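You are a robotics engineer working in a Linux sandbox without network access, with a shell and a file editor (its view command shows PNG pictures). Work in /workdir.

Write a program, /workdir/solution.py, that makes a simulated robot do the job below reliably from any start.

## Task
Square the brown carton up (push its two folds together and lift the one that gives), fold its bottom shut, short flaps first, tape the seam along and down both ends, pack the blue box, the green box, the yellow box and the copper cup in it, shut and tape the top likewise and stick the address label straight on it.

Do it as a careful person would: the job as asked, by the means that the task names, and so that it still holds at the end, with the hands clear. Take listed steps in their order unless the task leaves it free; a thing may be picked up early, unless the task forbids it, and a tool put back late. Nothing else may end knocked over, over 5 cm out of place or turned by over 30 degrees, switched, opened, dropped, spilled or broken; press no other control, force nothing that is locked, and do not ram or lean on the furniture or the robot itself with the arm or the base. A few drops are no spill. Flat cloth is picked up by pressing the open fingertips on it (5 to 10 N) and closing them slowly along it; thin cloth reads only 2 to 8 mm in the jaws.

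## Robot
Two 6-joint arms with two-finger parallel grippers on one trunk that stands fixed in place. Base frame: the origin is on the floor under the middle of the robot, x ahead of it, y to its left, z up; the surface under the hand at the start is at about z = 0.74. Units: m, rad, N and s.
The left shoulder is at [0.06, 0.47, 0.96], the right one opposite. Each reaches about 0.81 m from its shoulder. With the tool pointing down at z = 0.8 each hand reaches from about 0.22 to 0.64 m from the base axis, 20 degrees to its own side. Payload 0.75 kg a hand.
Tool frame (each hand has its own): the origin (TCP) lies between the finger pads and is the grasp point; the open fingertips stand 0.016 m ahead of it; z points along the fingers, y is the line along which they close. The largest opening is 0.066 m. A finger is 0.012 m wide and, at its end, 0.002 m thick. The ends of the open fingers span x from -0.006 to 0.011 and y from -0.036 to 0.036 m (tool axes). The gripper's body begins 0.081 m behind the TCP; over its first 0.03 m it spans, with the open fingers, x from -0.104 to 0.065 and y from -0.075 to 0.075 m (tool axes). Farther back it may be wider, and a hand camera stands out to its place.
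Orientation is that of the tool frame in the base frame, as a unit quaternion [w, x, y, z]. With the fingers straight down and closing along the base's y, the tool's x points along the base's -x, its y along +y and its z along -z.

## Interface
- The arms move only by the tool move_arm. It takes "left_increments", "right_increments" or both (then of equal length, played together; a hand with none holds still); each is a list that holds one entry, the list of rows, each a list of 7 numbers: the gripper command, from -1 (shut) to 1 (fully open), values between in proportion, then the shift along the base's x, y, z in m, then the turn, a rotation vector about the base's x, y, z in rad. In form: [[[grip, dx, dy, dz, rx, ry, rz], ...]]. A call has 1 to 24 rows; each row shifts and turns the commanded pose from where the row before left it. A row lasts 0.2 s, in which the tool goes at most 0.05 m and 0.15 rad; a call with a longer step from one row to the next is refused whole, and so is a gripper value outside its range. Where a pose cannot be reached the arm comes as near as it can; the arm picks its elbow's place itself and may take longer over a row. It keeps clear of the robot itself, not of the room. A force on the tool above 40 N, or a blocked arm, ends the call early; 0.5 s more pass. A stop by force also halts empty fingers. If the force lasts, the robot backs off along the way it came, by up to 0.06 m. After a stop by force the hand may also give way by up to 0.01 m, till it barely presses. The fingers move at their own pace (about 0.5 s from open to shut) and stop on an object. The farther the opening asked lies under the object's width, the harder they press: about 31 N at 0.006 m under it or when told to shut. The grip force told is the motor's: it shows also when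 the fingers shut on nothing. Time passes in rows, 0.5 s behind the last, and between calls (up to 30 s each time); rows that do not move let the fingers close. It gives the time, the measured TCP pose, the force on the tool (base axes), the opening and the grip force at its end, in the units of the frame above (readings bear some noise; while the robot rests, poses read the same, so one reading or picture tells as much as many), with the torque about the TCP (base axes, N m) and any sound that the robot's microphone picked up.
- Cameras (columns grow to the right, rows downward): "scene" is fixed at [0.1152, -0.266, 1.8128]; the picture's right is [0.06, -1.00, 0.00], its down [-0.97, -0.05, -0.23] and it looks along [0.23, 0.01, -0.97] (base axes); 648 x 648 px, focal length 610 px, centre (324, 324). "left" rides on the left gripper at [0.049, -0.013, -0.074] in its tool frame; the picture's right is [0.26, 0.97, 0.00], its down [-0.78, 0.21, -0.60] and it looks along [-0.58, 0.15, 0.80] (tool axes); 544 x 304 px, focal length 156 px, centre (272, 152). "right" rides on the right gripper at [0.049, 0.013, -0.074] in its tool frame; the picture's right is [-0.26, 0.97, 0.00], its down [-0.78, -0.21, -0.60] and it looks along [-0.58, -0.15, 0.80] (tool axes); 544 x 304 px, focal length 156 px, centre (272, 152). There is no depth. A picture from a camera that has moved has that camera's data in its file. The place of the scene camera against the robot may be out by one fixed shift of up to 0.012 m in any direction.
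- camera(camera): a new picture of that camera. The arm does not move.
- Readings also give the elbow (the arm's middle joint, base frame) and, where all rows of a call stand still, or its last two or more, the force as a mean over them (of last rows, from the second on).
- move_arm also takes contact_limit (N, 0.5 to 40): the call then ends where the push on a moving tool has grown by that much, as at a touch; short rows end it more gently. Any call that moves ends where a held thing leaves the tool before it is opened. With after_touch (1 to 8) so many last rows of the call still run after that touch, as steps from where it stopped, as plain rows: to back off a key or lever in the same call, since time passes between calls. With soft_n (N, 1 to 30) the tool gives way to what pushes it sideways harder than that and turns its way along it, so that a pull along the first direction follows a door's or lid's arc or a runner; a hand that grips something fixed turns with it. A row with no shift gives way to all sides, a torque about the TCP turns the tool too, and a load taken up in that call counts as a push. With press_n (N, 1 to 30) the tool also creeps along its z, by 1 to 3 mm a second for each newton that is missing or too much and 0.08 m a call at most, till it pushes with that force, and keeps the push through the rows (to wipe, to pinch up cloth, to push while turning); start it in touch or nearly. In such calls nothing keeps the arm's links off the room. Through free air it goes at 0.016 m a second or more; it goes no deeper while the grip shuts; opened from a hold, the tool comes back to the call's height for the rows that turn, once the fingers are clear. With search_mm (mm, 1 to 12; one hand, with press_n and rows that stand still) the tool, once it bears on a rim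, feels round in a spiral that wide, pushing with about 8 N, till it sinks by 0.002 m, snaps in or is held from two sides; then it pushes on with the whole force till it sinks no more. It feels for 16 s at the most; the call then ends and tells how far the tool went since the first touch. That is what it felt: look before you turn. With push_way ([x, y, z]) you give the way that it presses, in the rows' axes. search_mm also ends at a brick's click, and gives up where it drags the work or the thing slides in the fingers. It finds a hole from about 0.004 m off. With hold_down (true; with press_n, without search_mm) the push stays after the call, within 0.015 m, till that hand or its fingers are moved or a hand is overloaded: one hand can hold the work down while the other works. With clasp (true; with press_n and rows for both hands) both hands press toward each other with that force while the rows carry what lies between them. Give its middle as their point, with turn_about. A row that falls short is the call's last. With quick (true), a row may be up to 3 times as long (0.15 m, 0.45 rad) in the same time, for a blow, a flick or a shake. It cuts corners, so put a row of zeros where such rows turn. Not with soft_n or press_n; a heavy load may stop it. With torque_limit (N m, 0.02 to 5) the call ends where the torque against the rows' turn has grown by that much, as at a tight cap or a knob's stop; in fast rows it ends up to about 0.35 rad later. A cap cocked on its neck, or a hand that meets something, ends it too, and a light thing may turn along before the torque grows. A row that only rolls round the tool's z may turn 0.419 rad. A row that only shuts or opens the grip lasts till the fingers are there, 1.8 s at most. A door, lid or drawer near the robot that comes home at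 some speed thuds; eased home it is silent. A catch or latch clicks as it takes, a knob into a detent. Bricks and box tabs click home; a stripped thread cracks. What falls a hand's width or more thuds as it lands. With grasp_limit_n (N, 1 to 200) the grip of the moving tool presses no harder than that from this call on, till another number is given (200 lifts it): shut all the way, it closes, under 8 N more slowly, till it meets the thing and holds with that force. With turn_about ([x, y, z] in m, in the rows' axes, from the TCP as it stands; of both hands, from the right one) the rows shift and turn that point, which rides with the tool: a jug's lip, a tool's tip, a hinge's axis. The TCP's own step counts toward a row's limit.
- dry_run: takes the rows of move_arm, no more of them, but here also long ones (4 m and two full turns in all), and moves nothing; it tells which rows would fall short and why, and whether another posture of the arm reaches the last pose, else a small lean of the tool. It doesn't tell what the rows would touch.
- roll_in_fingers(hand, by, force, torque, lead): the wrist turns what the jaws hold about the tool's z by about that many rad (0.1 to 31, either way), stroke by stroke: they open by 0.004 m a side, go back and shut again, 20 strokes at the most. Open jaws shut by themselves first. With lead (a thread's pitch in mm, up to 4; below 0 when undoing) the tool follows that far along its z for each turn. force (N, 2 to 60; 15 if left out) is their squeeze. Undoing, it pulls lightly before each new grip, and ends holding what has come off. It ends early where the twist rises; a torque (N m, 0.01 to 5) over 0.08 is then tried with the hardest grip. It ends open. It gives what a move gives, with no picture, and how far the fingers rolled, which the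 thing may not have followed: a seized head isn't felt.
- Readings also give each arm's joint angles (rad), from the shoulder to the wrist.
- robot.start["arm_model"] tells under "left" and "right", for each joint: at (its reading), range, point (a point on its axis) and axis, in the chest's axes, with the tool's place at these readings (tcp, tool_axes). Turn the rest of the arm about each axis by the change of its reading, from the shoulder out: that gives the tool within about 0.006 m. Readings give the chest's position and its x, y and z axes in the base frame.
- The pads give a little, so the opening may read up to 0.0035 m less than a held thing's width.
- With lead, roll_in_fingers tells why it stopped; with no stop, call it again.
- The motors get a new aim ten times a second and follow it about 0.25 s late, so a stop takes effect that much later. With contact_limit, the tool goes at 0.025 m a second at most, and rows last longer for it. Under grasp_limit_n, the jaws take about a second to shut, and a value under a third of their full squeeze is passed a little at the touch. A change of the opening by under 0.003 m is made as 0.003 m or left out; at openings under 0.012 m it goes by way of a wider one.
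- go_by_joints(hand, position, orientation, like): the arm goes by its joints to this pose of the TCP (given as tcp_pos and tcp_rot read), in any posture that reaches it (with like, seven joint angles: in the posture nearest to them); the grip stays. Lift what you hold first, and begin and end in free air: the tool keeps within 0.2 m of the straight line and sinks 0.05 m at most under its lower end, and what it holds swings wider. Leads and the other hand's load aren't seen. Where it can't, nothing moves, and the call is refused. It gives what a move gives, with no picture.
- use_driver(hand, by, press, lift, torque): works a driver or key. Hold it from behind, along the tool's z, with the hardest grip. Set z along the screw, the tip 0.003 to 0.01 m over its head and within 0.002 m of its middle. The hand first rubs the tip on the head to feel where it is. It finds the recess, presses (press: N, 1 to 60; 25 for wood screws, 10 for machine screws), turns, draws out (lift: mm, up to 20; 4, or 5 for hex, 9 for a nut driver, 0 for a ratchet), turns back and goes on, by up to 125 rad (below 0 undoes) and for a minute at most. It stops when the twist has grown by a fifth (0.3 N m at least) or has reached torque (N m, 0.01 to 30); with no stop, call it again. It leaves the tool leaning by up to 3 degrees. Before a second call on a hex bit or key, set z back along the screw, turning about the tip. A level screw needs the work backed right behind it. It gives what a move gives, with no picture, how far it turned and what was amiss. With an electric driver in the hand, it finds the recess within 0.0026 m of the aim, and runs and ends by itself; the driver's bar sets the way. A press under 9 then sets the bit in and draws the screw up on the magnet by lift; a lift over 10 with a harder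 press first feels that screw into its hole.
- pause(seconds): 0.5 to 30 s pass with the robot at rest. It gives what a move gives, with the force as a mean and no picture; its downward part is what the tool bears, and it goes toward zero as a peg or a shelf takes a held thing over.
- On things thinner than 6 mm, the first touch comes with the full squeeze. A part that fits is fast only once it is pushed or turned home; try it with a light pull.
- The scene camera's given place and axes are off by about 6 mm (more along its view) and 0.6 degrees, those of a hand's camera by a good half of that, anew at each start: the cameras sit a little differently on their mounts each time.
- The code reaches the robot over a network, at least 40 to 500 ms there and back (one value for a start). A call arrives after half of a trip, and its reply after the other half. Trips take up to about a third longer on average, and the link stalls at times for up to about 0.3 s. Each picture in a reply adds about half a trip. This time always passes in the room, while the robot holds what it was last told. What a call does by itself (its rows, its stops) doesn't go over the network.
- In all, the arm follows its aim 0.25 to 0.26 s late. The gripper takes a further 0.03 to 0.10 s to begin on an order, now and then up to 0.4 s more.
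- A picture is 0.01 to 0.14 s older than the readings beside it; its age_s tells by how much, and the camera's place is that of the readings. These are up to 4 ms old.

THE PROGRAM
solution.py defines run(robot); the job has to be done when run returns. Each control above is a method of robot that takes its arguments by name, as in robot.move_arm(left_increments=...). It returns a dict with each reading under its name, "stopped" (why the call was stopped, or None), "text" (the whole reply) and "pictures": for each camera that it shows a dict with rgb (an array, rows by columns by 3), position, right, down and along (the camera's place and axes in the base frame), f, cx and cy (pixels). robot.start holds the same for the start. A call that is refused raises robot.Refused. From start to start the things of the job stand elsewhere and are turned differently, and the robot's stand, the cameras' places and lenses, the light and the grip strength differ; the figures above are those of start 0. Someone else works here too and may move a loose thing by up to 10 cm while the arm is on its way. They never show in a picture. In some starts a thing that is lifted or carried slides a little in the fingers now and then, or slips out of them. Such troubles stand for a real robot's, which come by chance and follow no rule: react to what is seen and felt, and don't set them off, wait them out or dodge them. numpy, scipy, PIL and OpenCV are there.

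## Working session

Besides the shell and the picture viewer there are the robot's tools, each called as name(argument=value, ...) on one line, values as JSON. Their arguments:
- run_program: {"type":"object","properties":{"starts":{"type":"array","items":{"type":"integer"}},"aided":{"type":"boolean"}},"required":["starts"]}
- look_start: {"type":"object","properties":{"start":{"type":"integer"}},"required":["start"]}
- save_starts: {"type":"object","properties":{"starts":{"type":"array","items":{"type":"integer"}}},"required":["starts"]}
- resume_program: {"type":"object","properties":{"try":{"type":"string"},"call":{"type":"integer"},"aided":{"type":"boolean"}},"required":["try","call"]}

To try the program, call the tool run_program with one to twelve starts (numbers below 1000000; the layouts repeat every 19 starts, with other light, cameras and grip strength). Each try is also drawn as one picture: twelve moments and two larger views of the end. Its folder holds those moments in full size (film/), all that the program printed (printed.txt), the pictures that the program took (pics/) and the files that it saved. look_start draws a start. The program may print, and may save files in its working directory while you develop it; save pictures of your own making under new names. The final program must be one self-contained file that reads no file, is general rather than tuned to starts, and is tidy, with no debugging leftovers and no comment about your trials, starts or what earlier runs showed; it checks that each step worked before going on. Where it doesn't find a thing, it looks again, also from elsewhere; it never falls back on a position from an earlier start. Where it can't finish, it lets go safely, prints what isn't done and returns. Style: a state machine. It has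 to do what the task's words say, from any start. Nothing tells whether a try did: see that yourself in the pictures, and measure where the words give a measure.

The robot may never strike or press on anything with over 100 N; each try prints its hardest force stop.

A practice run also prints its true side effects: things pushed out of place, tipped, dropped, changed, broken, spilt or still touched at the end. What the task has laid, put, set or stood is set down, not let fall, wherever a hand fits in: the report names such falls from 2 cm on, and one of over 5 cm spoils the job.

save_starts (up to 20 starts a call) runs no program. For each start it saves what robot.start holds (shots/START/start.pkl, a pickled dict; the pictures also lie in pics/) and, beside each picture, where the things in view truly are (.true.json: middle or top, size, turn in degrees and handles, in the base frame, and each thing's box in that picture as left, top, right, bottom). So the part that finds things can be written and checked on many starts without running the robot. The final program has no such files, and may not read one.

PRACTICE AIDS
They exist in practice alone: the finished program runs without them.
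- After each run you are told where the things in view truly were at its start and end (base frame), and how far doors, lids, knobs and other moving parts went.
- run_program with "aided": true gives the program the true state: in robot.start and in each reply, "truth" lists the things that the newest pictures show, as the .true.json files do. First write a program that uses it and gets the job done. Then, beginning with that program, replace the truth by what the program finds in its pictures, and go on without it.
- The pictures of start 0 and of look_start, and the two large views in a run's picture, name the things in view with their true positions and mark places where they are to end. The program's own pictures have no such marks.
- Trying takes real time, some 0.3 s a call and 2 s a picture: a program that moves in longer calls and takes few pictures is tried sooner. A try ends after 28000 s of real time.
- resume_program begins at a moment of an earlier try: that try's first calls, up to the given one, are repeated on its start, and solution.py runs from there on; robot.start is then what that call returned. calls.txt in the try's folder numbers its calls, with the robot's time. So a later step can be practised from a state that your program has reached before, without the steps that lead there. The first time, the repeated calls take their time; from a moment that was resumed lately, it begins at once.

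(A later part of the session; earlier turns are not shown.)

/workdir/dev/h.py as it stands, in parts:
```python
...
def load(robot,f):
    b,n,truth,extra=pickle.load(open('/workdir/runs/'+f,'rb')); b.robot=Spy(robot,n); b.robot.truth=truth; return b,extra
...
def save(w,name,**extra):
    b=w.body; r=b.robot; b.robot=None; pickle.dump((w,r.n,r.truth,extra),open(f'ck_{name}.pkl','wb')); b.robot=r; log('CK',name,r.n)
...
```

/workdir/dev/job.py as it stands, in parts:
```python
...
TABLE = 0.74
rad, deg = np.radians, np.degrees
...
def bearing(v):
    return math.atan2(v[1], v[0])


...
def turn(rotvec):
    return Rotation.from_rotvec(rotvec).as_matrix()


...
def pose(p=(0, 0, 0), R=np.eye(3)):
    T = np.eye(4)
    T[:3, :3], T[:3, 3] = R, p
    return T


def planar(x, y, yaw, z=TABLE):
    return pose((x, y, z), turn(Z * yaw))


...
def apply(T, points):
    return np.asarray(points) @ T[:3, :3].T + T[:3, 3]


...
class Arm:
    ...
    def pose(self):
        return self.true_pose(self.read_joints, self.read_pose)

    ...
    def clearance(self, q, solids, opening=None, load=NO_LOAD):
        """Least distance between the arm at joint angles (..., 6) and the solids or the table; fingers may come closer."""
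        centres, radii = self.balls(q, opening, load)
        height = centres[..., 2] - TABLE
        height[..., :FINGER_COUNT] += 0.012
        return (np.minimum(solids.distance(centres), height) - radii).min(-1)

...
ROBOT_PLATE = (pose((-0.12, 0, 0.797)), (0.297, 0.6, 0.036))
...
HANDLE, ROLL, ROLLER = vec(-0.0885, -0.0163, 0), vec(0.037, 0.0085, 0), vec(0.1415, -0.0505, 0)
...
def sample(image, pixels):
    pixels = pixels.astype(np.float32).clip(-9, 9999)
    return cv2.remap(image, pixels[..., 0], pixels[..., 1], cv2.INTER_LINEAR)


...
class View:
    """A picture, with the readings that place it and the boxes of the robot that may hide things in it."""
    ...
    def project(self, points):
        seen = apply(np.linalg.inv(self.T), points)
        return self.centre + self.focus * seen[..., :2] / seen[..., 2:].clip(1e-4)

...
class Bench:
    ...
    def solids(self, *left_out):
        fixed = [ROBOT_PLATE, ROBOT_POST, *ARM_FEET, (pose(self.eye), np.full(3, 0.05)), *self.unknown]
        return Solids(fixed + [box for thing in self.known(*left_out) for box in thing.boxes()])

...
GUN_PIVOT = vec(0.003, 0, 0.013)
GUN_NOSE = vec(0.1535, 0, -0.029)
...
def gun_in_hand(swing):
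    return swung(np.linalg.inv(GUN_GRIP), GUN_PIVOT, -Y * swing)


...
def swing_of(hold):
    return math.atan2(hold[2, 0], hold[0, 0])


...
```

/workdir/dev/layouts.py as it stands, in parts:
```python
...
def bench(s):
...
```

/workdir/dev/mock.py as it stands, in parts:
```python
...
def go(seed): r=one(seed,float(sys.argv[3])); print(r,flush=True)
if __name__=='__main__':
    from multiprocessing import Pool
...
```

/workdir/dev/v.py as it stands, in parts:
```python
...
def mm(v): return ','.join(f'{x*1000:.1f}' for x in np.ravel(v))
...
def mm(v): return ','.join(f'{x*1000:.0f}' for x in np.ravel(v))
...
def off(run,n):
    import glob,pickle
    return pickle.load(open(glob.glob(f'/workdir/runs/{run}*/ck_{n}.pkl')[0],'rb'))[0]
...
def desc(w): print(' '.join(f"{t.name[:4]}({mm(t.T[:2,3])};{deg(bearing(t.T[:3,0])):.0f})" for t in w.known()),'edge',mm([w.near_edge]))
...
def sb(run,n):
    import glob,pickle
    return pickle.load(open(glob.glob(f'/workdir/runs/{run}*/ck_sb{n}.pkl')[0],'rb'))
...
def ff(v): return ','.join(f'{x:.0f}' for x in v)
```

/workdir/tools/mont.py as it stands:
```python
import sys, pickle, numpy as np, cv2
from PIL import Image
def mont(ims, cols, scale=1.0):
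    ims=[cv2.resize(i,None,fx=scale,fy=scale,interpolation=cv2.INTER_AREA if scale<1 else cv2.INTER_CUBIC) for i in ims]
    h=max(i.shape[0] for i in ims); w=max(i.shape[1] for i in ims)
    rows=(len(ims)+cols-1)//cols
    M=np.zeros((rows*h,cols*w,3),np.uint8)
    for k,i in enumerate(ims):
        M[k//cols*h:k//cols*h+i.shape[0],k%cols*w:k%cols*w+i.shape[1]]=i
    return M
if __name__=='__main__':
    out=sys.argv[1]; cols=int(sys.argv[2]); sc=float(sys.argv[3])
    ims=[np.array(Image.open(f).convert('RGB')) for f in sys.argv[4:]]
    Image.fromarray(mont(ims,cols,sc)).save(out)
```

```bash
cd /workdir; cat src/50_bench.py; grep -n "class Gun" -B8 -A32 src/40_things.py; grep -n "def let_go" -A25 src/55_items.py
```

```text
# ---------------------------------------------------------------- knowing the table

HOMES = [vec(swing, pitch, bend, 0, math.pi - pitch - bend, 0)
         for swing, pitch, bend in ((-0.6, -0.6, 1.9), (-0.6, -0.7, 2.25), (-1.2, -0.7, 2.25), (-1.8, -0.7, 2.25))]
JOINT_SPREAD = rad([1.5, 1, 1, 4, 2, 3])
BEFORE_LOOKING = [(pose((0.5, 0, TABLE)), (0.5, 0.8, 0.09)), (pose((0.75, -0.2, 0.87), turn(Y * 0.3)), (0.14, 0.3, 0.2))]


def choose_home(arm, eye):
    """The joint angles at which the idle arm hides the least of the table from the scene camera."""
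    points = np.mgrid[0.25:0.62:0.04, -0.45:0.33:0.04, 0.75:0.91:0.15].reshape(3, -1).T
    return min(HOMES, key=lambda q: np.any([entry(part(*box), eye, points) < 1 for box in arm.boxes(q)], 0).mean().round(2))


class Bench:
    """The things on the table, and the cameras that keep track of them."""

    def __init__(self, body):
        self.body = body
        self.cameras = {arm: Camera(arm) for arm in (None, *body.arms)}
        self.carton, self.feeder, self.gun, self.leaflet = Carton(angle=FLAT), Feeder(), Gun(), Leaflet()
        self.items, self.label = make_items(), Thing("label", 2 * LABEL_HALF, WHITE)
        self.area = self.near_edge = self.spots = None
        self.unknown = BEFORE_LOOKING
        self.eye = np.array(body.robot.start["pictures"]["scene"]["position"])
        for arm in body.arms:
            arm.home = choose_home(arm, self.eye)

    @property
    def all(self):
        return [self.carton, self.feeder, self.gun, *self.items, self.leaflet]

    def known(self, *left_out):
        return [thing for thing in self.all if thing.T is not None and thing not in left_out]

    def solids(self, *left_out):
        fixed = [ROBOT_PLATE, ROBOT_POST, *ARM_FEET, (pose(self.eye), np.full(3, 0.05)), *self.unknown]
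        return Solids(fixed + [box for thing in self.known(*left_out) for box in thing.boxes()])

    def lasting(self):
        """The solids that cannot be got out of the carton's way."""
        return self.solids(self.carton, *(item for item in self.items if not item.stuck))

    def park(self, *arms):
        for arm in arms or self.body.arms:
            if not arm.parked:
                self.body.travel(arm, arm.home + arm.offsets, self.solids())

    def look(self, arm=None):
        """A view from the scene camera or from that of an arm."""
        camera = self.cameras[arm]
        picture = self.body.call("camera", camera=camera.name)["pictures"][camera.name]
        screens = [box for other in self.body.arms if other is not arm for box in other.boxes(load=NO_LOAD)]
        return View(camera, picture, [ROBOT_PLATE] + screens)

    def agreement(self, thing, view):
        return view.agreement(thing, [piece for other in self.known(thing) for piece in other.parts()])

    def refine(self, thing, view, *knobs):
        """Fit the thing to the view; True if it is then seen where it is thought to be."""
        adjust([view], [thing], [table_knob(thing), *knobs], self.known(thing))
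        share, count = self.agreement(thing, view)
        return share > 0.55 and count > 12

    def search(self, thing, view, within=np.inf):
        """Look for the thing in the view, within some distance of where it was; if it is not there, its pose is kept."""
        before = thing.T
        thing.T = pose((0.4, -0.1, TABLE)) if before is None else before
        area = self.area & (np.linalg.norm((GRID - thing.T[:3, 3])[..., :2], axis=-1) < within)
        others = self.known(thing) if thing is self.leaflet else self.known(self.carton, *self.items) if thing in self.items else []
        fixed = [piece for other in others for piece in other.parts()]
        for _ in range(2):
            match = view.search(thing, thing.guesses(*thing.T[:2, 3]), area, fixed)
        if match > thing.least_match and (thing is self.leaflet or self.refine(thing, view)):
            return True
        thing.T = before
        return False

    def locate(self, thing, view, within=np.inf):
        """Bring the thing's pose up to date; False if the view does not show it."""
        before = thing.T
        if self.refine(thing, view):
            return True
        thing.T = before
        return self.search(thing, view, within)

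    def look_closely(self, arm, thing, within=0.012):
        """Bring the thing's pose up to date with the camera of the hand that is over it. If that does not show it,
        it has to be found from elsewhere, and that is then believed."""
        before = thing.T
        thing.missed = not self.locate(thing, self.look(arm), 0.13) and not thing.missed
        if thing.missed or np.linalg.norm((thing.T - before)[:3, 3]) > within:
            raise Setback(f"the {thing.name} is not where it was")

    def hunt(self, thing):
        """Look for the thing with the hands' cameras, ever farther from where it was."""
        for spread in np.linspace(0.02, 0.2, 8):
            target = np.clip(thing.T[:3, 3] + CHANCE.normal(0, spread, 3), (0.3, -0.45, TABLE), (0.55, 0.35, TABLE))
            arm = self.body.left if target[1] > 0 else self.body.right
            self.park(self.body.other(arm))
            if self.locate(thing, self.peek(arm, target), 0.13 + 4 * spread):
                return self.park()
        raise Setback(f"the {thing.name} is not to be seen")

    def refresh(self):
        """Get the arms out of sight and bring all that the scene camera shows up to date."""
        self.park()
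        view, carton = self.look(), self.carton
        if not self.fit_carton(view):
            raise Setback("the carton is not to be seen")
        for thing in self.known(carton, self.leaflet):
            share, count = self.agreement(thing, view)
            if (thing.missed or share < 0.5 and count > 25) and not self.locate(thing, view) and thing.missed:
                self.hunt(thing)
        return view

    def glance(self):
        """Fit the carton anew while a hand is on it; it is then known to be near where it was."""
        carton, kept = self.carton, copy.deepcopy(vars(self.carton))
        if not self.refine(carton, self.look(), *self.carton_knobs()):
            vars(carton).update(kept)

    def confirm(self, thing):
        """Before a hand touches the thing: make sure that nobody has moved it."""
        share, count = self.agreement(thing, self.look())
        if share < 0.45 and count > 25:
            raise Setback(f"the {thing.name} is not where it was")

    def fit_best(self, view, guesses, favour):
        """Fit the carton from each guess and keep the best fit, the first by some favour; tells how well it agrees.
        A fit counts less if the carton would have turned far by itself, or have its walls pushed through each other."""
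        carton, fits, known = self.carton, [], self.carton.last_move or [self.carton.T]
        for guess in guesses:
            vars(carton).update(vars(guess))
            for _ in range(2):
                self.refine(carton, view, *self.carton_knobs())
            doubt = 0.1 * min(abs(turn_between(T, carton.T)) for T in known) - min(carton.angle, 0)
            fits.append((self.agreement(carton, view)[0] + (0 if fits else favour), doubt, carton.as_if()))
            if fits[-1][0] - doubt > 0.9:
                break
        share, _, best = max(fits, key=lambda fit: fit[0] - fit[1])
        best.angle = best.angle if best.angle > rad(5) else FLAT
        vars(carton).update(vars(best))
        return share

    def fit_flaps(self):
        """Find out how far the upper long flaps are shut; False, and nothing is changed, if no angles agree with the view."""
        before, angles = self.carton.as_if(), itertools.product(rad([90, 55, 25, 0]), repeat=2)
        found = self.fit_best(self.look(), [before.with_flaps(True, *pair) for pair in angles], 0.1) > 0.65
        if not found:
            vars(self.carton).update(vars(before))
        return found

    def carton_knobs(self):
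        carton = self.carton
        loose = [key for key in FLAPS if carton.angle > rad(20) and carton.long[key] != SQUARE]
        return [flap_knob(carton.long, key, 0.05) for key in loose] + [number_knob(carton, "angle", 0.2 * (not carton.rigid), carton.angle)]

    def fit_carton(self, view):
        """Fit place and, while the tube can still shear, angle of the carton: from where it was, else from anywhere,
        else with its flaps otherwise. It rests on the face that it was on before or after its last move."""
        before = self.carton.as_if()

        def searched(model, angles):
            for angle, T in itertools.product([model.angle, *rad([] if model.rigid else angles)], model.last_move or [model.T]):
                guess = model.as_if(T, angle)
                view.search(guess, guess.guesses(*T[:2, 3]), self.area, [])
                yield guess

        refolded = (guess for short, long in rad([(0, 0), (90, 0), (90, 55), (90, 90)])
                    for guess in searched(before.with_flaps(False, short, short).with_flaps(True, long, long), [] if long else [70, 110]))
        found = (self.fit_best(view, itertools.chain([before.as_if()], searched(before, [90, 70, 50, 30, 15, 110, 2])), 0.1) > 0.7
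                 or before.angle > rad(60) and self.fit_best(view, refolded, 0) > 0.75)
        if found:
            self.carton.last_move = ()
        else:
            vars(self.carton).update(vars(before))
        return found

    def seen_near(self, T):
        """The pose in which the carton is seen while it is being rolled through T."""
        carton = self.carton.as_if(T)
        adjust([self.look()], [carton], [pose_knob(carton, "T", T, (0.01, 0.02, 0.02, 0.3, 0.03, 0.1))], self.known(self.carton), (20, 12, 6, 3))
        return carton.T

    def find_table(self, view):
        """The cells that belong to the table, and where its near edge is."""
        bright = cv2.morphologyEx(np.uint8(view.on_table(view.mask(WHITE)) > 0.5), cv2.MORPH_OPEN, np.ones((5, 5)))
        self.near_edge = GRID_X[np.argmax(bright[:, (GRID_Y > -0.4) & (GRID_Y < 0.3)].mean(1) > 0.2)]
        self.area = (GRID[..., 0] > self.near_edge - 0.02) & (GRID[..., 0] < 0.75) & (GRID[..., 1] < 0.45)

    def find_spots(self, views):
        """The spots at which an item stands safely on the table, whose left edge is found by the views' votes."""
        rows = (GRID_X > self.near_edge + 0.03) & (GRID_X < 0.6)
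        bright = sum(view.on_table(view.mask(WHITE))[rows].sum(0) for view in views)
        seen = sum(view.on_table(1 - view.mask(DARK))[rows].sum(0) for view in views)
        left_edge = GRID_Y[(GRID_Y > 0.25) & (bright <= 0.45 * seen)].min(initial=GRID_Y[-1])
        spots = GRID[::6, ::6].reshape(-1, 3)
        x, y = spots[:, :2].T
        self.spots = spots[(x > self.near_edge + 0.06) & (x < 0.56) & (y > -0.16) & (y < min(left_edge - 0.055, 0.36))]

    def peek(self, arm, target, facing=Z):
        """Look at a point of a surface that faces some way with a hand's camera, from a place chosen by chance."""
        solids = self.solids()
        for _ in range(1000):
            way = heading(bearing(target - arm.shoulder) + CHANCE.uniform(-1.6, 1.6))
            R = leaning(way, CHANCE.uniform(0, 0.9)) @ turn(Z * CHANCE.uniform(-1.5, 1.5))
            sight = R @ unit(vec(-0.3, 0, 1))
            T = pose(target + sight * CHANCE.uniform(0.14, 0.26) / min(sight[2], -0.5), R)
            seen_from = unit((T @ self.cameras[arm].mount)[:3, 3] - target) if facing is not Z else Z
            choice = seen_from @ facing > 0.45 and arm.choose(T[None, None], np.zeros(1), solids, FULL_OPENING)
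            if choice and choice.score > 0.6:
                try:
                    self.body.travel(arm, choice.joints[0], solids)
                except Setback:
                    continue
                self.body.grip(arm, FULL_OPENING)
                return self.look(arm)
        raise Setback(f"the {arm.side} camera has no place to look from")

    def arm_knobs(self, arm):
        return [number_knob(arm, "offsets", JOINT_SPREAD, np.zeros(6)),
                pose_knob(arm, "base", arm.read_base, [0.004] * 3 + [0.003, 0.003, 0], arm.read_base)]

    def camera_knob(self, arm):
        camera = self.cameras[arm]
        if arm is None:
            return pose_knob(camera, "mount", camera.given, [0.01] * 3 + [0.01] * 3, camera.given)
        return pose_knob(camera, "mount", pose(FINGERTIP), [0.0002] * 3 + [0.005] * 3)

    def vote(self, thing, views):
        """Unless the views agree well on the thing's place, each may propose another."""
        def support():
            shares, counts = np.array([self.agreement(thing, view) for view in views]).T
            return shares @ counts / (counts.sum() + 20), thing.T

        best = (-1, None) if thing.T is None else support()
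        for view in views:
            if best[0] < 0.33 and self.search(thing, view):
                adjust(views, [thing], [table_knob(thing)], self.known(thing))
                best = max(best, support(), key=lambda fit: fit[0])
        thing.T = best[1]
        if thing.T is None:
            raise Setback(f"the {thing.name} is not to be seen")

    def survey(self):
        """Find all things, and learn from many views of them how arms and cameras differ from their readings."""
        body = self.body
        self.park()
        scene = self.look()
        self.find_table(scene)
        for thing in self.all:
            self.search(thing, scene)
        if self.carton.T is None:
            raise Setback("the carton is not to be seen")
        self.unknown = BEFORE_LOOKING[:1 if self.leaflet.T is not None else 2]
        left_fold, right_fold = apply(self.carton.T, [(-0.11, -HALF_WIDTH, 0), (0.26, -HALF_WIDTH, 0)])
        targets = {body.right: [(left_fold + right_fold) / 2] * 7 + [right_fold - Y * 0.08] * 3,
                   body.left: [left_fold] * 7 + [left_fold + Y * 0.18] * 3}
        views = [scene]
        for arm, points in targets.items():
            mine = []
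            for point in points:
                mine.append(self.peek(arm, point))
                if len(mine) <= 3:
                    adjust(mine[-1:], [Fingers(arm)], [pose_knob(self.cameras[arm], "mount", pose(), [0.003] * 3 + [0] * 3)])
            self.park(arm)
            adjust(mine, [self.carton], self.arm_knobs(arm), reaches=(40, 25, 15, 8))
            views += mine
        if self.agreement(self.carton, self.look())[0] < 0.55:
            raise Setback("the carton was moved")
        self.calibrate(views, (8, 5))
        for thing in (self.feeder, self.gun, *self.items):
            self.vote(thing, views)
        self.calibrate(views, (5, 3, 3))
        if np.median([self.agreement(self.carton, view)[0] for view in views]) < 0.7:
            raise Setback("the cameras do not agree")
        for view in views:
            if self.search(self.leaflet, view):
                break
        self.find_table(scene)
        self.find_spots([view for view in views if view.camera.arm is not body.right])
        self.unknown = []
        body.rebase(*body.arms)

    def calibrate(self, views, reaches):
        things = self.known(self.leaflet)
        knobs = [knob for arm in self.body.arms for knob in self.arm_knobs(arm)]
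        adjust(views, things, knobs + [self.camera_knob(arm) for arm in self.cameras] + [table_knob(thing) for thing in things],
               reaches=reaches)
90-    def parts(self):
91-        return [part(self.T @ pose((-0.004, 0, 0)), (0.054, 0.0595, self.half[2]), DARK), part(self.label, LABEL_HALF, WHITE)]
92-
93-
94-HANDLE, ROLL, ROLLER = vec(-0.0885, -0.0163, 0), vec(0.037, 0.0085, 0), vec(0.1415, -0.0505, 0)
95-HANDLE_HALF, ROLL_HALF, ROLLER_HALF = vec(0.0645, 0.01, 0.0145), vec(0.054, 0.054, 0.024), vec(0.012, 0.012, 0.026)
96-
97-
98:class Gun(Thing):
99-    """The tape gun; x points from its handle to its nose and z along the roll's axis."""
100-
101-    yaws, least_match = range(-90, 90, 5), 0.6
102-
103-    def __init__(self):
104-        super().__init__("tape gun", (0.307, 0.125, 0.058))
105-        self.home = self.hold = None
106-
107-    def boxes(self):
108-        return placed(self.T, [(pose(HANDLE), HANDLE_HALF), (pose(ROLL), ROLL_HALF + Z * 0.005),
109-                               (pose((0.12, -0.035, 0)), vec(0.034, 0.028, 0.029))])
110-
111-    def parts(self):
112-        return [part(self.T @ pose(HANDLE), HANDLE_HALF, RED), part(self.T @ pose(ROLL), ROLL_HALF, ORANGE, DRUM)]
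113-
114-
115-class Leaflet(Thing):
116-    """The leaning leaflet, known by its two lowest pictures; its frame is in the middle of its foot."""
117-
118-    yaws, least_match = range(-12, 13, 3), 0.25
119-    SHEET = pose(R=turn(Y * rad(24)))
120-
121-    def __init__(self):
122-        super().__init__("leaflet", (0, 0.42, 0))
123-
124-    def boxes(self):
125-        return [(self.T @ self.SHEET @ pose((0.05, 0, 0.15)), vec(0.055, 0.215, 0.155))]
126-
127-    def parts(self):
128-        return [part(self.T @ self.SHEET @ pose((0, y, 0.051)), (0.001, 0.047, 0.035), BROWN) for y in (0.102, -0.1)]
129-
130-
120:def let_go(bench, arm, keep=False):
121-    """Get the hand clear. An item that it holds is set down at a free place; with keep, the fingers stay shut."""
122-    body = bench.body
123-    body.rebase(arm)
124-    if arm.held and abs(arm.width - 2 * arm.held[0].half[1]) > 0.008:
125-        arm.held = None
126-    if not keep and not arm.held:
127-        arm.load = NO_LOAD
128-        body.grip(arm, min(arm.width + 0.012, FULL_OPENING))
129-    if not arm.parked:
130-        body.back_off(arm)
131-    if arm.held:
132-        item, grip = arm.held
133-        choice = next(filter(None, (arm.choose(descents(T @ grip[None]), 0, bench.solids(item), open_for(item), (arm.flipped,))
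134-                                    for T in free_places(bench, item, item.T[:3, 3]))), None)
135-        if choice is None:
136-            raise Setback(f"there is no place for the {item.name}")
137-        deliver(bench, arm, choice)
138-
139-
140-def transfer(bench, item, goals):
141-    """Carry the item to one of the goals, or else nearer to where both arms can get at it; False if it cannot be moved."""
142-    def from_handover(T):
143-        return np.linalg.norm(flat(T[:3, 3] - HANDOVER))
144-
145-    nearer = (T for T in free_places(bench, item, HANDOVER) if from_handover(T) < from_handover(item.T) - 0.03)
```

```bash
cd /workdir; grep -l "left the tool" runs/*/log.txt | while read f; do echo $f $(grep -A2 "left the tool" $f | grep -o "SETBACK.*" | cut -c1-140 | head -2); done; ls runs/171_start145; cat runs/171_start145/printed.txt | head -20;  grep -h -A3 "^  ! " runs/171*/log.txt runs/168*/log.txt | grep "^  ! " | cut -c1-120 | sed 's/^  ! [0-9]* //' | sed 's/row [0-9]*/row/g' | cut -c1-80 | sort | uniq -c | sort -rn | head
```

```text
runs/073_start6/log.txt SETBACK a move was stopped
runs/116_start19/log.txt
runs/127_start73/log.txt SETBACK 691 a move was stopped ['tape', 'set_swing', 'go']
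runs/128_start59/log.txt
runs/145_start83/log.txt SETBACK 129 a move was stopped ['square', 'store_one', '<genexpr>', 'transfer', 'g', 'take', 'go']
runs/145_start92/log.txt SETBACK 965 a move was stopped ['pack', 'pack', 'pack', 'g', 'take', 'go']
runs/168_start126/log.txt SETBACK 968 a move was stopped ['pack', 'pack', 'pack', 'transfer', 'g', 'take', 'go']
runs/171_start145/log.txt SETBACK 625 a move was stopped ['return_gun', 'lay_gun', 'travel', 'go']
runs/171_start146/log.txt SETBACK 852 a move was stopped ['pack', 'pack', 'pack', 'g', 'take', 'go']
calls.txt
ck_0.pkl
ck_1017.pkl
ck_103.pkl
ck_1032.pkl
ck_1059.pkl
ck_1108.pkl
ck_1112.pkl
ck_1138.pkl
ck_1179.pkl
ck_1208.pkl
ck_127.pkl
ck_1271.pkl
ck_1285.pkl
ck_1292.pkl
ck_1336.pkl
ck_1338.pkl
ck_1379.pkl
ck_1382.pkl
ck_1415.pkl
ck_156.pkl
ck_186.pkl
ck_218.pkl
ck_233.pkl
ck_324.pkl
ck_330.pkl
ck_366.pkl
ck_404.pkl
ck_436.pkl
ck_501.pkl
ck_514.pkl
ck_618.pkl
ck_630.pkl
ck_650.pkl
ck_717.pkl
ck_759.pkl
ck_786.pkl
ck_837.pkl
ck_866.pkl
ck_918.pkl
ck_949.pkl
ck_997.pkl
ck_sb1011.pkl
ck_sb1026.pkl
ck_sb1276.pkl
ck_sb1330.pkl
ck_sb1374.pkl
ck_sb1414.pkl
ck_sb625.pkl
film
film.png
log.txt
p_end.pkl
p_end.png
p_sb1011.pkl
p_sb1011.png
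p_sb1026.pkl
p_sb1026.png
p_sb1276.pkl
p_sb1276.png
p_sb1330.pkl
p_sb1330.png
p_sb1374.pkl
p_sb1374.png
p_sb1414.pkl
p_sb1414.png
p_sb625.pkl
p_sb625.png
p_sv1011.png
p_sv1026.png
p_sv1276.png
p_sv1330.png
p_sv1374.png
p_sv1414.png
p_sv625.png
p_tab0.png
p_tab1.png
pics
printed.txt
solution.py
     17 move_arm  ['right hand out of reach, approached as far as the arm can: row (row:
      5 move_arm stopped in row (right hand): the arm was blocked (hand on something out
      4 move_arm stopped in row (left hand): the force on the tool passed its limit at 4
      3 move_arm stopped in row (left hand): the arm was blocked (hand on something outs
      2 move_arm stopped in row (right hand): the held thing left the tool; the commande
      2 move_arm stopped in row (right hand): the force on the tool passed its limit at 
      1 move_arm stopped in row (right hand): the arm was blocked; the commanded pose is
      1 move_arm stopped in row (left hand): the held thing left the tool; the commanded
      1 move_arm  ["right hand out of reach, approached as far as the arm can: row (row:
```

```bash
cd /workdir; tools/py tools/mont.py /tmp/m.png 2 0.9 runs/171_start145/p_sb625.png runs/171_start145/p_sb1276.png; cat > /tmp/a.py <<'E'
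from v import *
j,n,tr,views=sb('171_start145',625)
a=j.body.right; w=j.bench
print('q',ff(deg(a.joints)),'tool',mm(a.pose[:3,3]),'z',a.pose[:3,2],'x',a.pose[:3,0],'w',a.width,'F',ff(a.force))
print('home',mm(w.gun.home[:3,3]),deg(bearing(w.gun.home[:3,0])),'hold swing',deg(swing_of(w.gun.hold)),mm(w.gun.hold[:3,3]), 'nominal',mm(gun_in_hand(swing_of(w.gun.hold))[:3,3]))
G=a.pose@w.gun.hold; print('gun x',G[:3,0],'y',G[:3,1],'nose',mm(apply(G,GUN_NOSE)),'roll',mm(apply(G,ROLL)))
print('clear',a.clearance(a.joints,w.solids(),load=a.load)); desc(w)
print(tr.get('red tape gun'))
j=off('171_start145',618); a=j.body.right; print('q0',ff(deg(a.joints)),mm(a.pose[:3,3]))
import glob
for f in sorted(glob.glob('/workdir/runs/171_start1[345]*/ck_*.pkl')):
    j,s=pickle.load(open(f,'rb'))[:2]
    if s in('return_gun','tape'):
        h=j.bench.gun.hold; sw=swing_of(h); H=np.linalg.inv(h)
        print(f[18:],s,'sw %.0f'%deg(sw),'pivot in gun',mm(apply(H,GUN_PIVOT)),'tcp',mm(H[:3,3]),'w',mm([j.body.right.width]))
E
tools/py /tmp/a.py
```

```text
q -16,0,84,0,95,139 tool 402,-572,1084 z [-0.  0. -1.] x [ 0.91  0.42 -0.  ] w 0.0 F -0,1,1
home 405,-549,769 24.52974916538819 hold swing 37.80306279209837 82,-11,69 nominal 78,-16,62
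gun x [ 0.75  0.26 -0.61] y [-0.35  0.93 -0.03] nose 570,-495,899 roll 496,-511,993
clear 0.14488917280172622
cart(353,-222;-37) labe(464,155;-166) blue(268,350;60) gree(436,302;0) yell(316,158;60) copp(337,279;-1) leaf(632,-170;3) edge 192
{'name': 'red tape gun', 'centre': [0.357, -0.435, 0.767], 'size': [0.307, 0.125, 0.058], 'yaw': -15.0, 'tilt': 176, 'foot_top_z': [0.727, 0.808], 'handles': [[0.272, -0.394, 0.761]]}
q0 48,-20,87,2,63,-8 307,-184,1247
```

View /tmp/m.png

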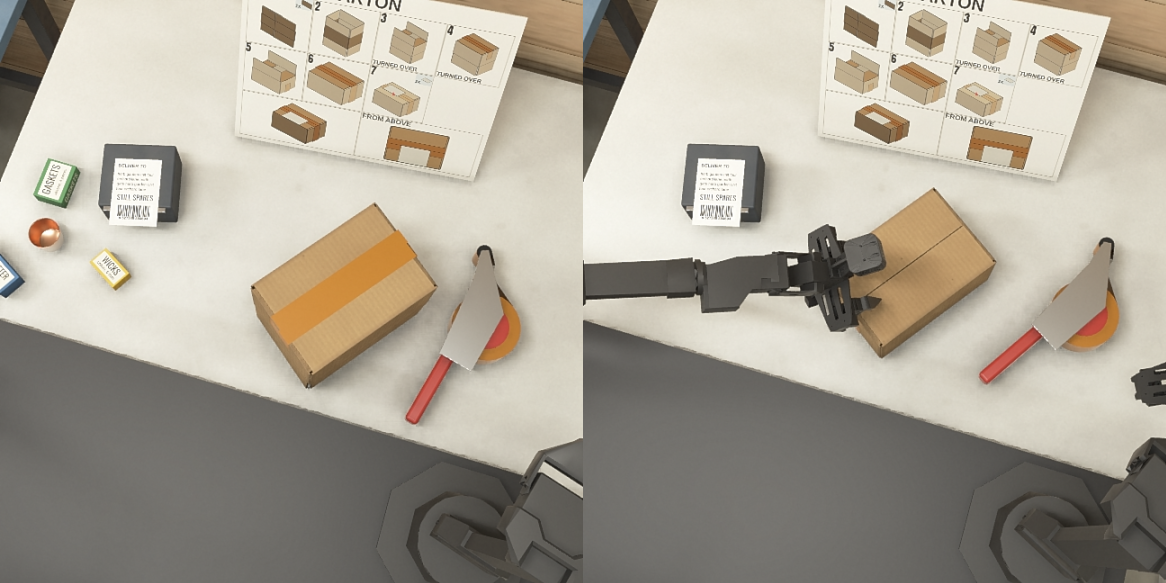

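```bash
cd /workdir; cat > /tmp/a.py <<'E'
from v import *
import re,glob
for d in sorted(glob.glob('/workdir/runs/171_*'))+sorted(glob.glob('/workdir/runs/168_*')):
    o=[]
    for l in open(d+'/log.txt'):
        m=re.match(r'(\d+) (tape|return_gun|check_tape)$',l)
        if m:
            try: j=pickle.load(open(f'{d}/ck_{m[1]}.pkl','rb'))[0]
            except Exception as e: continue
            h=j.bench.gun.hold; sw=swing_of(h); H=np.linalg.inv(h); p=apply(H,GUN_PIVOT)
            o.append(f"{m[2][0]}{deg(sw):.0f}({mm(p[[0,2]])})"+(f"w{j.body.right.width*1e3:.1f}" if m[2]!='check_tape' else ' |'))
    print(d[14:],*o)
E
tools/py /tmp/a.py
```

```text
171_start133 t65(-81,-7)w21.7 r49(-93,-5)w22.0 c72(-85,-6) |
171_start137 t66(-81,-6)w21.8 r47(-95,-4)w22.0 c72(-85,-4) | t74(-79,-5)w21.8 r45(-99,-5)w22.0 c70(-91,-5) | t67(-80,-5)w21.8 r46(-95,-4)w22.0 c69(-88,-5) |
171_start139 t83(-80,-5)w21.8 r41(-94,-8)w21.8 r41(-94,-8)w21.8 r41(-94,-8)w21.8 r41(-94,-8)w21.8 r41(-94,-8)w21.8 r41(-94,-8)w21.8
171_start140 t80(-85,-6)w21.6 r50(-88,-6)w21.9 c78(-82,-7) | t82(-90,-6)w21.6 r44(-94,-7)w22.1 c87(-96,-4) |
171_start142 t61(-84,-7)w21.7 r52(-101,-6)w22.6 c70(-92,-7) | t60(-81,-7)w21.7 r46(-100,-8)w22.3 c73(-93,-11) | t67(-84,-7)w21.7 r47(-96,-6)w22.6 c71(-87,-9) |
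171_start144 t62(-88,-9)w21.6 r44(-93,-11)w22.3 c64(-91,-8) | t61(-89,-9)w21.6 r44(-93,-10)w22.3 c64(-92,-8) |
171_start145 t62(-86,-4)w21.6 r38(-96,-4)w21.9 c38(-96,-4) |
171_start146 t74(-80,-6)w21.6 r48(-92,-6)w21.8 c73(-83,-6) | t72(-80,-4)w21.6 r47(-89,-3)w22.1 c83(-90,-3) |
171_start148 t74(-78,-5)w21.7 r47(-96,-4)w21.8 c83(-86,-4) | t70(-85,-9)w21.7 r43(-92,-7)w21.8 c76(-84,-8) |
171_start149 t48(-88,-8)w21.7 r44(-88,-8)w21.8 c52(-89,-9) | t47(-88,-7)w21.7 r44(-88,-7)w22.3 c53(-88,-8) |
171_start150 t46(-87,-7)w21.7 r45(-89,-7)w22.0 c52(-88,-8) | t43(-86,-5)w21.7 r45(-88,-5)w22.2 c53(-87,-5) |
171_start151 t70(-86,-6)w21.6 r42(-98,-5)w22.1 c70(-88,-5) | t73(-81,-2)w21.6 r41(-92,-4)w21.8 c70(-89,-5) | t74(-82,-3)w21.6 r45(-95,-5)w22.3 c69(-89,-4) |
168_start115 t74(-83,-7)w21.7 r47(-92,-7)w22.3 c76(-86,-6) | t68(-86,-6)w21.7 r47(-94,-7)w22.3 c76(-88,-6) | t76(-83,-6)w21.7 r45(-92,-7)w22.3 c76(-87,-6) |
168_start116 t70(-86,-6)w21.8 r51(-90,-7)w22.2 c69(-90,-6) |
168_start117 t61(-87,-5)w21.8 r46(-90,-5)w21.8 c69(-87,-4) | t62(-86,-9)w21.8 r44(-97,-10)w21.8 c66(-93,-8) |
168_start118 t78(-76,-6)w21.7 r44(-91,-6)w22.7 c78(-81,-8) | t78(-76,-7)w21.7 r43(-92,-6)w22.4 c86(-94,-8) |
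168_start119 t52(-89,-10)w21.7 r43(-93,-8)w21.8 c61(-91,-10) | t49(-88,-9)w21.7 r44(-91,-6)w22.0 c53(-89,-7) |
168_start120
168_start121 t58(-84,-5)w21.8 r47(-89,-4)w21.8 c63(-90,-5) |
168_start122 t73(-91,-5)w21.6 r50(-88,-5)w22.3 c70(-91,-3) | t71(-88,-8)w21.6 r45(-90,-8)w22.3 c72(-92,-5) |
168_start124 t65(-89,-6)w21.7 r46(-89,-5)w22.3 c65(-89,-4) | t67(-90,-4)w21.7 r45(-95,-5)w22.3 c69(-97,-3) |
168_start126 t60(-84,-7)w21.6 r45(-96,-4)w22.4 c65(-97,-7) | t65(-83,-6)w21.6 r45(-91,-5)w22.4 c63(-91,-7) |
168_start128 t89(-94,-1)w21.8 r47(-95,-8)w21.8 r47(-95,-8)w21.8 r47(-95,-8)w21.8 r47(-95,-8)w21.8
168_start129
```

```bash
cd /workdir; sed -n 1,80p src/40_things.py; cat src/45_seeing.py
```

```text
# ---------------------------------------------------------------- things

# A colour: its bounds in hue, saturation and brightness (the table has 1), and the mix of red, green and blue
# that drops at the edge of something that has it.
Tint = namedtuple("Tint", "low high mix")
BROWN = Tint((18, 0.22, 0.12), (42, 1, 2), (1, 0, -1))
ORANGE = Tint((20, 0.55, 0.15), (42, 1, 2), (1, 0, -1))
COPPER = Tint((2, 0.2, 0.2), (27, 1, 2), (1.5, -1, -0.5))
RED = Tint((-20, 0.45, 0.2), (12, 1, 2), (1, -1, 0))
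YELLOW = Tint((41, 0.35, 0.25), (62, 1, 2), (0.5, 0.5, -1))
SHADED_YELLOW = YELLOW._replace(low=(34, 0.38, 0.25))
GREEN = Tint((85, 0.18, 0.15), (165, 1, 2), (-1, 2, -1))
BLUE = Tint((190, 0.3, 0.15), (235, 1, 2), (-1, 0, 1))
WHITE = Tint((-60, 0, 0.68), (300, 0.16, 2), (0.3, 0.3, 0.3))
DARK = Tint((-60, 0, 0), (300, 0.33, 0.5), (-0.3, -0.3, -0.3))

# What a thing looks like is given in parts: a unit shape, the matrix that sizes and places it, and a colour.
Part = namedtuple("Part", "hull M tint")
CUBE = ConvexHull(list(itertools.product((1, -1), repeat=3)))
DRUM, BOWL = (ConvexHull([heading(angle) * (1 if z > 0 else foot) + Z * z for angle in rad(np.arange(0, 360, 15)) for z in (1, -1)])
              for foot in (1, 0.82))


def part(T, half, tint=None, hull=CUBE):
    return Part(hull, T * np.append(half, 1), tint)


def corners(boxes):
    return np.concatenate([apply(T, CUBE.points * half) for T, half in boxes])


ROBOT_PLATE = (pose((-0.12, 0, 0.797)), (0.297, 0.6, 0.036))
ROBOT_POST = (pose((-0.29, 0, 1.2)), (0.09, 0.08, 0.5))
ARM_FEET = [(pose((0.06, y, 0.85)), (0.103, 0.08, 0.05)) for y in (0.47, -0.47)]


class Thing:
    """Something that stands on the table, as a box with x along its length. T is None till it has been seen.
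    It is missed if a hand did not find it at its place, and stuck if no hand could get at it."""

    yaws, least_match = range(0, 180, 10), 0.12
    missed = stuck = False

    def __init__(self, name, size, tint=None, round_=False):
        self.name, self.half, self.tint, self.round = name, np.array(size) / 2, tint, round_
        self.T = None

    def at(self, x, y, yaw, floor=TABLE):
        return planar(x, y, yaw, floor + self.half[2])

    def guesses(self, x, y):
        """The poses that a search for it tries at a place."""
        return [self.at(x, y, yaw) for yaw in rad(self.yaws)]

    def boxes(self):
        return [(self.T, self.half)]

    def parts(self):
        return [part(self.T, self.half, self.tint, BOWL if self.round else CUBE)]

    @property
    def top(self):
        """The middle of its upper side, in its own frame."""
        return Z * self.half[2]


def make_items():
    return [Thing("blue box", (0.105, 0.042, 0.032), BLUE), Thing("green box", (0.07, 0.052, 0.028), GREEN),
            Thing("yellow box", (0.06, 0.036, 0.024), YELLOW), Thing("copper cup", (0.052, 0.052, 0.042), COPPER, round_=True)]


LABEL_HALF = vec(0.057, 0.038, 0.0002)


class Feeder(Thing):
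    """The label feeder; the label lies on top and stands out over its edge along x."""

    yaws, least_match = range(100, 260, 8), 0.5

    def __init__(self):
# ---------------------------------------------------------------- seeing

CELL = 0.004
GRID_X, GRID_Y = np.arange(0.1, 0.85, CELL), np.arange(-0.85, 0.55, CELL)
GRID = np.stack(np.meshgrid(GRID_X, GRID_Y, [TABLE], indexing="ij"), -1)[:, :, 0]
Edges = namedtuple("Edges", "index local pixels normals expected")


def rim(piece, eye):
    """The edges that make a part's outline as seen from the eye, in its unit shape."""
    hull = piece.hull
    front = hull.equations @ np.linalg.solve(piece.M, np.append(eye, 1)) > 0
    faces, opposite = np.nonzero(front[:, None] & ~front[hull.neighbors])
    return hull.points[hull.simplices[faces[:, None], (opposite[:, None] + (1, 2)) % 3]]


def entry(piece, eye, points):
    """At what share of the way from the eye to each point a part begins; infinite where the ray misses it."""
    planes = piece.hull.equations @ np.linalg.inv(piece.M)
    rate = (points - eye) @ planes[:, :3].T + 1e-12
    share = -(planes @ np.append(eye, 1)) / rate
    first, last = np.where(rate < 0, share, 0).max(1), np.where(rate > 0, share, np.inf).min(1)
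    return np.where(first < last, first, np.inf)


def sample(image, pixels):
    pixels = pixels.astype(np.float32).clip(-9, 9999)
    return cv2.remap(image, pixels[..., 0], pixels[..., 1], cv2.INTER_LINEAR)


class Camera:
    """Where a camera sits, in the base frame or on an arm's tool, and what white looks like to it."""

    def __init__(self, arm=None):
        self.arm, self.name = arm, arm.side if arm else "scene"
        self.mount = self.given = self.white = None


class View:
    """A picture, with the readings that place it and the boxes of the robot that may hide things in it."""

    def __init__(self, camera, picture, screens):
        self.camera, self.screens = camera, [part(T, half) for T, half in screens]
        self.focus, self.centre = picture["f"], vec(picture["cx"], picture["cy"]) - 0.5
        self.readings, self.error = camera.arm and (camera.arm.read_joints, camera.arm.read_pose), pose()
        rgb = picture["rgb"].astype(np.float32)
        if camera.mount is None:
            given = pose(picture["position"], axes(picture["along"], x=picture["right"]))
            camera.mount = camera.given = np.linalg.inv(camera.arm.read_pose) @ given if camera.arm else given
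            seen = self.on_table(rgb)[(GRID_X > 0.25) & (GRID_X < 0.55)].reshape(-1, 3)
            light = seen.min(1)
            camera.white = np.median(seen[light >= np.quantile(light[light > 0], 0.85)], 0)
        self.rgb = cv2.GaussianBlur(rgb / camera.white, (0, 0), 0.6)
        self.hsv = cv2.cvtColor(self.rgb, cv2.COLOR_RGB2HSV)
        self.hsv[..., 0] = (self.hsv[..., 0] + 60) % 360 - 60

    @property
    def T(self):
        return self.camera.arm.true_pose(*self.readings) @ self.error @ self.camera.mount if self.readings else self.camera.mount

    def project(self, points):
        seen = apply(np.linalg.inv(self.T), points)
        return self.centre + self.focus * seen[..., :2] / seen[..., 2:].clip(1e-4)

    def mask(self, tint):
        tint = SHADED_YELLOW if tint == YELLOW and self.readings else tint
        return ((self.hsv >= tint.low) & (self.hsv <= tint.high)).all(-1).astype(np.float32)

    def on_table(self, image):
        """The picture laid onto the table's grid."""
        return sample(image, self.project(GRID))

    def cover(self, piece, origin, shape):
        """The cells of a grid on the table that a part hides."""
        eye, points = self.T[:3, 3], apply(piece.M, piece.hull.points)
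        shadow = eye + (points - eye) * ((eye[2] - TABLE) / (eye[2] - points[:, 2:]).clip(0.01))
        outline = cv2.convexHull(np.int32(16 * (shadow - origin)[:, 1::-1] / CELL))
        return cv2.fillConvexPoly(np.zeros(shape, np.uint8), outline, 1, shift=4) > 0

    def outline(self, parts, others):
        """Points on the outline of the parts that ought to show: their part, their place on it and the way out."""
        T, eye, found = self.T, self.T[:3, 3], []
        for i, piece in enumerate(parts):
            for a, b in rim(piece, eye):
                rays = unit(apply(piece.M, [a, b]) - eye)
                normal = unit(np.cross(*rays))
                normal *= np.sign(normal @ (eye - apply(piece.M, piece.hull.points.mean(0))))
                count = math.ceil(np.linalg.norm(rays[1] - rays[0]) * self.focus / 4 - 0.25)
                found += [(i, *local, *normal) for local in a + (b - a) * (np.arange(count)[:, None] + 0.5) / max(count, 1)]
        found = np.array(found)
        index, local, normals = found[:, 0].astype(int), found[:, 1:4], found[:, 4:]
        points = on_parts(parts, index, local)
        beside = points + normals * 2.5 * np.linalg.norm(points - eye, axis=1, keepdims=True) / self.focus
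        pixels = self.project(points)
        shows = ((pixels > 3) & (pixels < np.array(self.rgb.shape[1::-1]) - 4)).all(1)
        for piece in parts + others + self.screens:
            alike = np.array([mine.tint == piece.tint for mine in parts])[index]
            shows &= entry(piece, eye, beside) > np.where(alike, 1e9, 0.99)
        return index[shows], local[shows], pixels[shows], unit(normals[shows] @ T[:3, :2])

    def edges(self, parts, others, reach):
        """Where the outline of the parts is in fact, if within reach (px) of where it is expected."""
        index, local, pixels, normals = self.outline(parts, others)
        found, open_ = np.zeros(len(index), bool), np.ones(len(index), bool)
        offsets = np.arange(-reach - 3, reach + 3.1, 0.5)
        for tint in {parts[i].tint for i in index}:
            mine = np.array([piece.tint == tint for piece in parts])[index]
            lines = pixels[mine, None] + normals[mine, None] * offsets[:, None]
            level, inside = sample(self.rgb, lines) @ tint.mix, sample(self.mask(tint), lines) > 0.4
            shaded = sample(self.mask(DARK) if self.readings and tint not in (DARK, WHITE) else 0 * self.rgb[..., 0], lines) > 0.5
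            drop = level[:, 4:-8] - level[:, 8:-4]
            fits = (inside[:, 1:-11] | inside[:, 3:-9]) & ~inside[:, 12:] & ~shaded[:, 12:] & (drop > 0.04)
            rows, best = np.arange(len(drop)), np.where(fits, drop, 0).argmax(1).clip(1, drop.shape[1] - 2)
            before, peak, after = (drop[rows, best + step] for step in (-1, 0, 1))
            shift = offsets[6 + best] + 0.25 * ((after - before) / (2 * peak - before - after).clip(1e-6)).clip(-2, 2)
            pixels[mine] += normals[mine] * shift[:, None]
            found[mine], open_[mine] = fits[rows, best], ~shaded[:, len(offsets) // 2 + 6]
        return Edges(index[found], local[found], pixels[found], normals[found], np.count_nonzero(open_ | found))

    def misses(self, parts, edges):
        return ((self.project(on_parts(parts, edges.index, edges.local)) - edges.pixels) * edges.normals).sum(1)

    def agreement(self, thing, others):
        """The share of the thing's outline that is seen where it should be, and how many points of it ought to show."""
        parts = thing.parts()
        edges = self.edges(parts, others, 3)
        return np.count_nonzero(np.abs(self.misses(parts, edges)) < 2) / max(edges.expected, 1), edges.expected

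    def search(self, thing, poses, area, others):
        """Slide the thing, from each of the poses, over the area's cells; put it where its colours match best."""
        size, best, seen = 161, (0.0, poses[0]), {}
        taken = np.any([self.cover(piece, GRID[0, 0], area.shape) for piece in others] + [np.zeros_like(area)], 0)
        for thing.T in poses:
            parts = thing.parts()
            origin = thing.T[:3, 3] - CELL * (size // 2)
            covers = [self.cover(piece, origin, (size, size)) for piece in parts]
            score = 0
            for tint in {piece.tint for piece in parts}:
                if tint not in seen:
                    seen[tint] = self.on_table(self.mask(tint)) * ~taken
                inside = np.zeros((size, size), bool)
                for piece, cover in zip(parts, covers):
                    inside[cover] = piece.tint == tint
                around = cv2.dilate(np.uint8(inside), np.ones((9, 9))) > inside
                kernel = np.float32(inside / max(inside.sum(), 1) - around / max(around.sum(), 1))
                score = score + cv2.filter2D(seen[tint], -1, kernel, borderType=cv2.BORDER_CONSTANT)
            cell = np.unravel_index(np.argmax(score * area), area.shape)
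            if score[cell] > best[0]:
                best = (score[cell], moved(thing.T, flat(GRID[cell] - thing.T[:3, 3])))
        thing.T = best[1]
        return best[0]


def on_parts(parts, index, local):
    M = np.array([piece.M for piece in parts])[index]
    return np.einsum("nij,nj->ni", M[:, :3, :3], local) + M[:, :3, 3]


# Something that a fit may change: put(values) sets it, now holds its present values, spread tells how large they likely are.
Knob = namedtuple("Knob", "put now spread")


def number_knob(owner, name, spread, expected):
    return Knob(lambda values: setattr(owner, name, expected + values.reshape(np.shape(expected))),
                np.atleast_1d(getattr(owner, name) - expected), np.atleast_1d(spread))


def flap_knob(flaps, key, spread):
    present = flaps[key]
    return Knob(lambda values: flaps.update({key: present + values[0]}), np.zeros(1), vec(spread))


def pose_knob(owner, name, frame, spread, expected=None):
    """Shifts along and turns about the axes of the frame, away from the expected pose (or the present one)."""
    present = np.linalg.inv(frame) @ getattr(owner, name)
    start = present if expected is None else np.linalg.inv(frame) @ expected
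    now = present @ np.linalg.inv(start)
    return Knob(lambda values: setattr(owner, name, frame @ pose(values[:3], turn(values[3:])) @ start),
                np.r_[now[:3, 3], turn_of(now[:3, :3])], np.array(spread))


def table_knob(thing):
    return pose_knob(thing, "T", pose(thing.T[:3, 3]), (0.04, 0.04, 0, 0, 0, 0.2))


def adjust(views, things, knobs, others=(), reaches=(10, 5, 3)):
    """Turn the knobs till the things' outlines lie on the edges seen in the views."""
    spread = np.concatenate([knob.spread for knob in knobs])
    splits = np.cumsum([len(knob.spread) for knob in knobs])[:-1]
    free = np.diag(spread)[spread > 0]
    x = np.concatenate([knob.now for knob in knobs])[spread > 0] / spread[spread > 0]

    def misses(values, sightings):
        for knob, mine in zip(knobs, np.split(values @ free, splits)):
            knob.put(mine)
        parts = {thing: thing.parts() for thing in things}
        return np.concatenate([view.misses(parts[thing], edges) for view, thing, edges in sightings])

    for reach in reaches:
        sightings = [(view, thing, view.edges(thing.parts(), [piece for other in (*things, *others) if other is not thing
                                                              for piece in other.parts()], reach))
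                     for view in views for thing in things]
        now = misses(x, sightings)
        slope = np.column_stack([(misses(x + step, sightings) - now) / 1e-3 for step in 1e-3 * np.eye(len(x))])
        change = np.zeros(len(x))
        for width in reach * vec(1, 0.7, 0.5, 0.35, 0.25, 0.25, 0.25):
            weighted = slope.T / (1 + ((now + slope @ change) / width) ** 2) / (reach / 2) ** 2
            change = -np.linalg.solve(weighted @ slope + np.eye(len(x)), weighted @ now + x)
        x += change
        misses(x, sightings)
```

```bash
cd /workdir; cat > /tmp/a.py <<'E'
from v import *
j,n,tr,views=sb('171_start145',625)
import json,glob
w=j.bench
print(len(views),[v[0].camera.name for v in views])
f=sorted(glob.glob('/workdir/runs/171_start145/pics/*_scene.json'),key=lambda s:int(s.split('/')[-1].split('_')[0]))
f=[x for x in f if 626<int(x.split('/')[-1].split('_')[0])<700]; print([x[-14:] for x in f])
d=json.load(open(f[1])); print(d)
E
tools/py /tmp/a.py; sed -n 1,30p dev/replay.py; sed -n 80,90p src/40_things.py
```

```text
2 ['left', 'right']
['627_scene.json', '631_scene.json', '635_scene.json', '643_scene.json', '651_scene.json', '666_scene.json', '675_scene.json', '676_scene.json', '691_scene.json']
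{'position': [0.0411, -0.2415, 2.045], 'right': [0.285, -0.9585, 0.0], 'down': [-0.9282, -0.276, -0.2493], 'along': [0.239, 0.0711, -0.9684], 'f': 890.2, 'cx': 324.0, 'cy': 324.0, 'age_s': 0.082}
"""Rebuild the survey's views of a run from its pictures."""
from v import *
import glob,json,copy,re
def survey_views(run):
    d=glob.glob(f'/workdir/runs/{run}*')[0]
    n=int([l for l in open(d+'/log.txt') if l.rstrip().endswith(' square')][0].split()[0])
    j=pickle.load(open(f'{d}/ck_{n}.pkl','rb'))[0]; b=j.bench; V=[]
    for p in sorted(glob.glob(d+'/pics/*.png')):
        k,name=re.findall(r'(\d+)_(\w+)\.png',p)[0]
        if not 0<int(k)<=n: continue
        P=json.load(open(p[:-3]+'json')); P['rgb']=np.array(Image.open(p))[...,:3]
        if name=='scene':
            V.append(View(b.cameras[None],P,[ROBOT_PLATE]+[x for a in j.body.arms for x in a.boxes(a.home+a.offsets)])); continue
        arm=getattr(j.body,name); cam=b.cameras[arm]; keep=arm.read_joints,arm.read_pose; opts=[]
        arm.read_pose=pose(P['position'],axes(P['along'],x=P['right']))@np.linalg.inv(cam.given)
        for fl in (False,True):
            arm.read_joints=Arm(name).inverse(arm.read_pose,fl)[0]
            v=View(cam,P,[ROBOT_PLATE]); opts.append((v.agreement(b.carton,[])[0],v))
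        V.append(max(opts,key=lambda o:o[0])[1]); arm.read_joints,arm.read_pose=keep
    return j,V
def support(b,t,V):
    s,c=np.array([b.agreement(t,v) for v in V]).T; return s@c/(c.sum()+20),c.sum()
    def __init__(self):
        super().__init__("label feeder", (0.118, 0.12, 0.075), DARK)

    @property
    def label(self):
        return self.T @ pose((0.026, 0, self.half[2]))

    def boxes(self):
        return [(self.T, self.half), (self.label, LABEL_HALF)]

    def parts(self):
```

```bash
cd /workdir; cat > /tmp/a.py <<'E'
from v import *
import json
def scene(run,k,w):
    p=f'/workdir/runs/{run}/pics/{k}_scene.png'
    P=json.load(open(p[:-3]+'json')); P['rgb']=np.array(Image.open(p))[...,:3]
    return View(w.cameras[None],P,[ROBOT_PLATE])
if __name__=='__main__':
    j,n,tr,views=sb('171_start145',625); w=j.bench
    v=scene('171_start145',651,w)
    T=planar(.357,-.435,rad(-15),TABLE+.029)@pose(R=turn(X*math.pi))
    # rectify at the plate's height in the gun's frame
    xs=np.arange(-.17,.17,.0005); ys=np.arange(-.08,.08,.0005)
    G=np.stack(np.meshgrid(xs,ys,[-0.029],indexing='xy'),-1)[:,:,0]
    im=(sample(v.rgb,v.project(apply(T,G)))*200).clip(0,255).astype(np.uint8)
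    for x in range(-160,161,20):
        cv2.line(im,(int((x+170)*2),0),(int((x+170)*2),8),(0,0,255),1); cv2.putText(im,str(x),(int((x+170)*2)-10,20),0,.3,(0,0,255))
    for y in range(-60,61,20):
        cv2.line(im,(0,int((y+80)*2)),(8,int((y+80)*2)),(0,0,255),1); cv2.putText(im,str(y),(10,int((y+80)*2)+3),0,.3,(0,0,255))
    Image.fromarray(im).resize((1020,480)).save('/tmp/m.png')
    print(sample(v.hsv,v.project(apply(T,np.array([[(0.05,-0.02,-0.029),(0,-0.02,-0.029),(-.1,.05,0.029)]])))))
E
tools/py /tmp/a.py
```

```text
[[[37.44  0.05  0.87]
  [41.61  0.04  0.89]
  [37.93  0.05  0.87]]]
```

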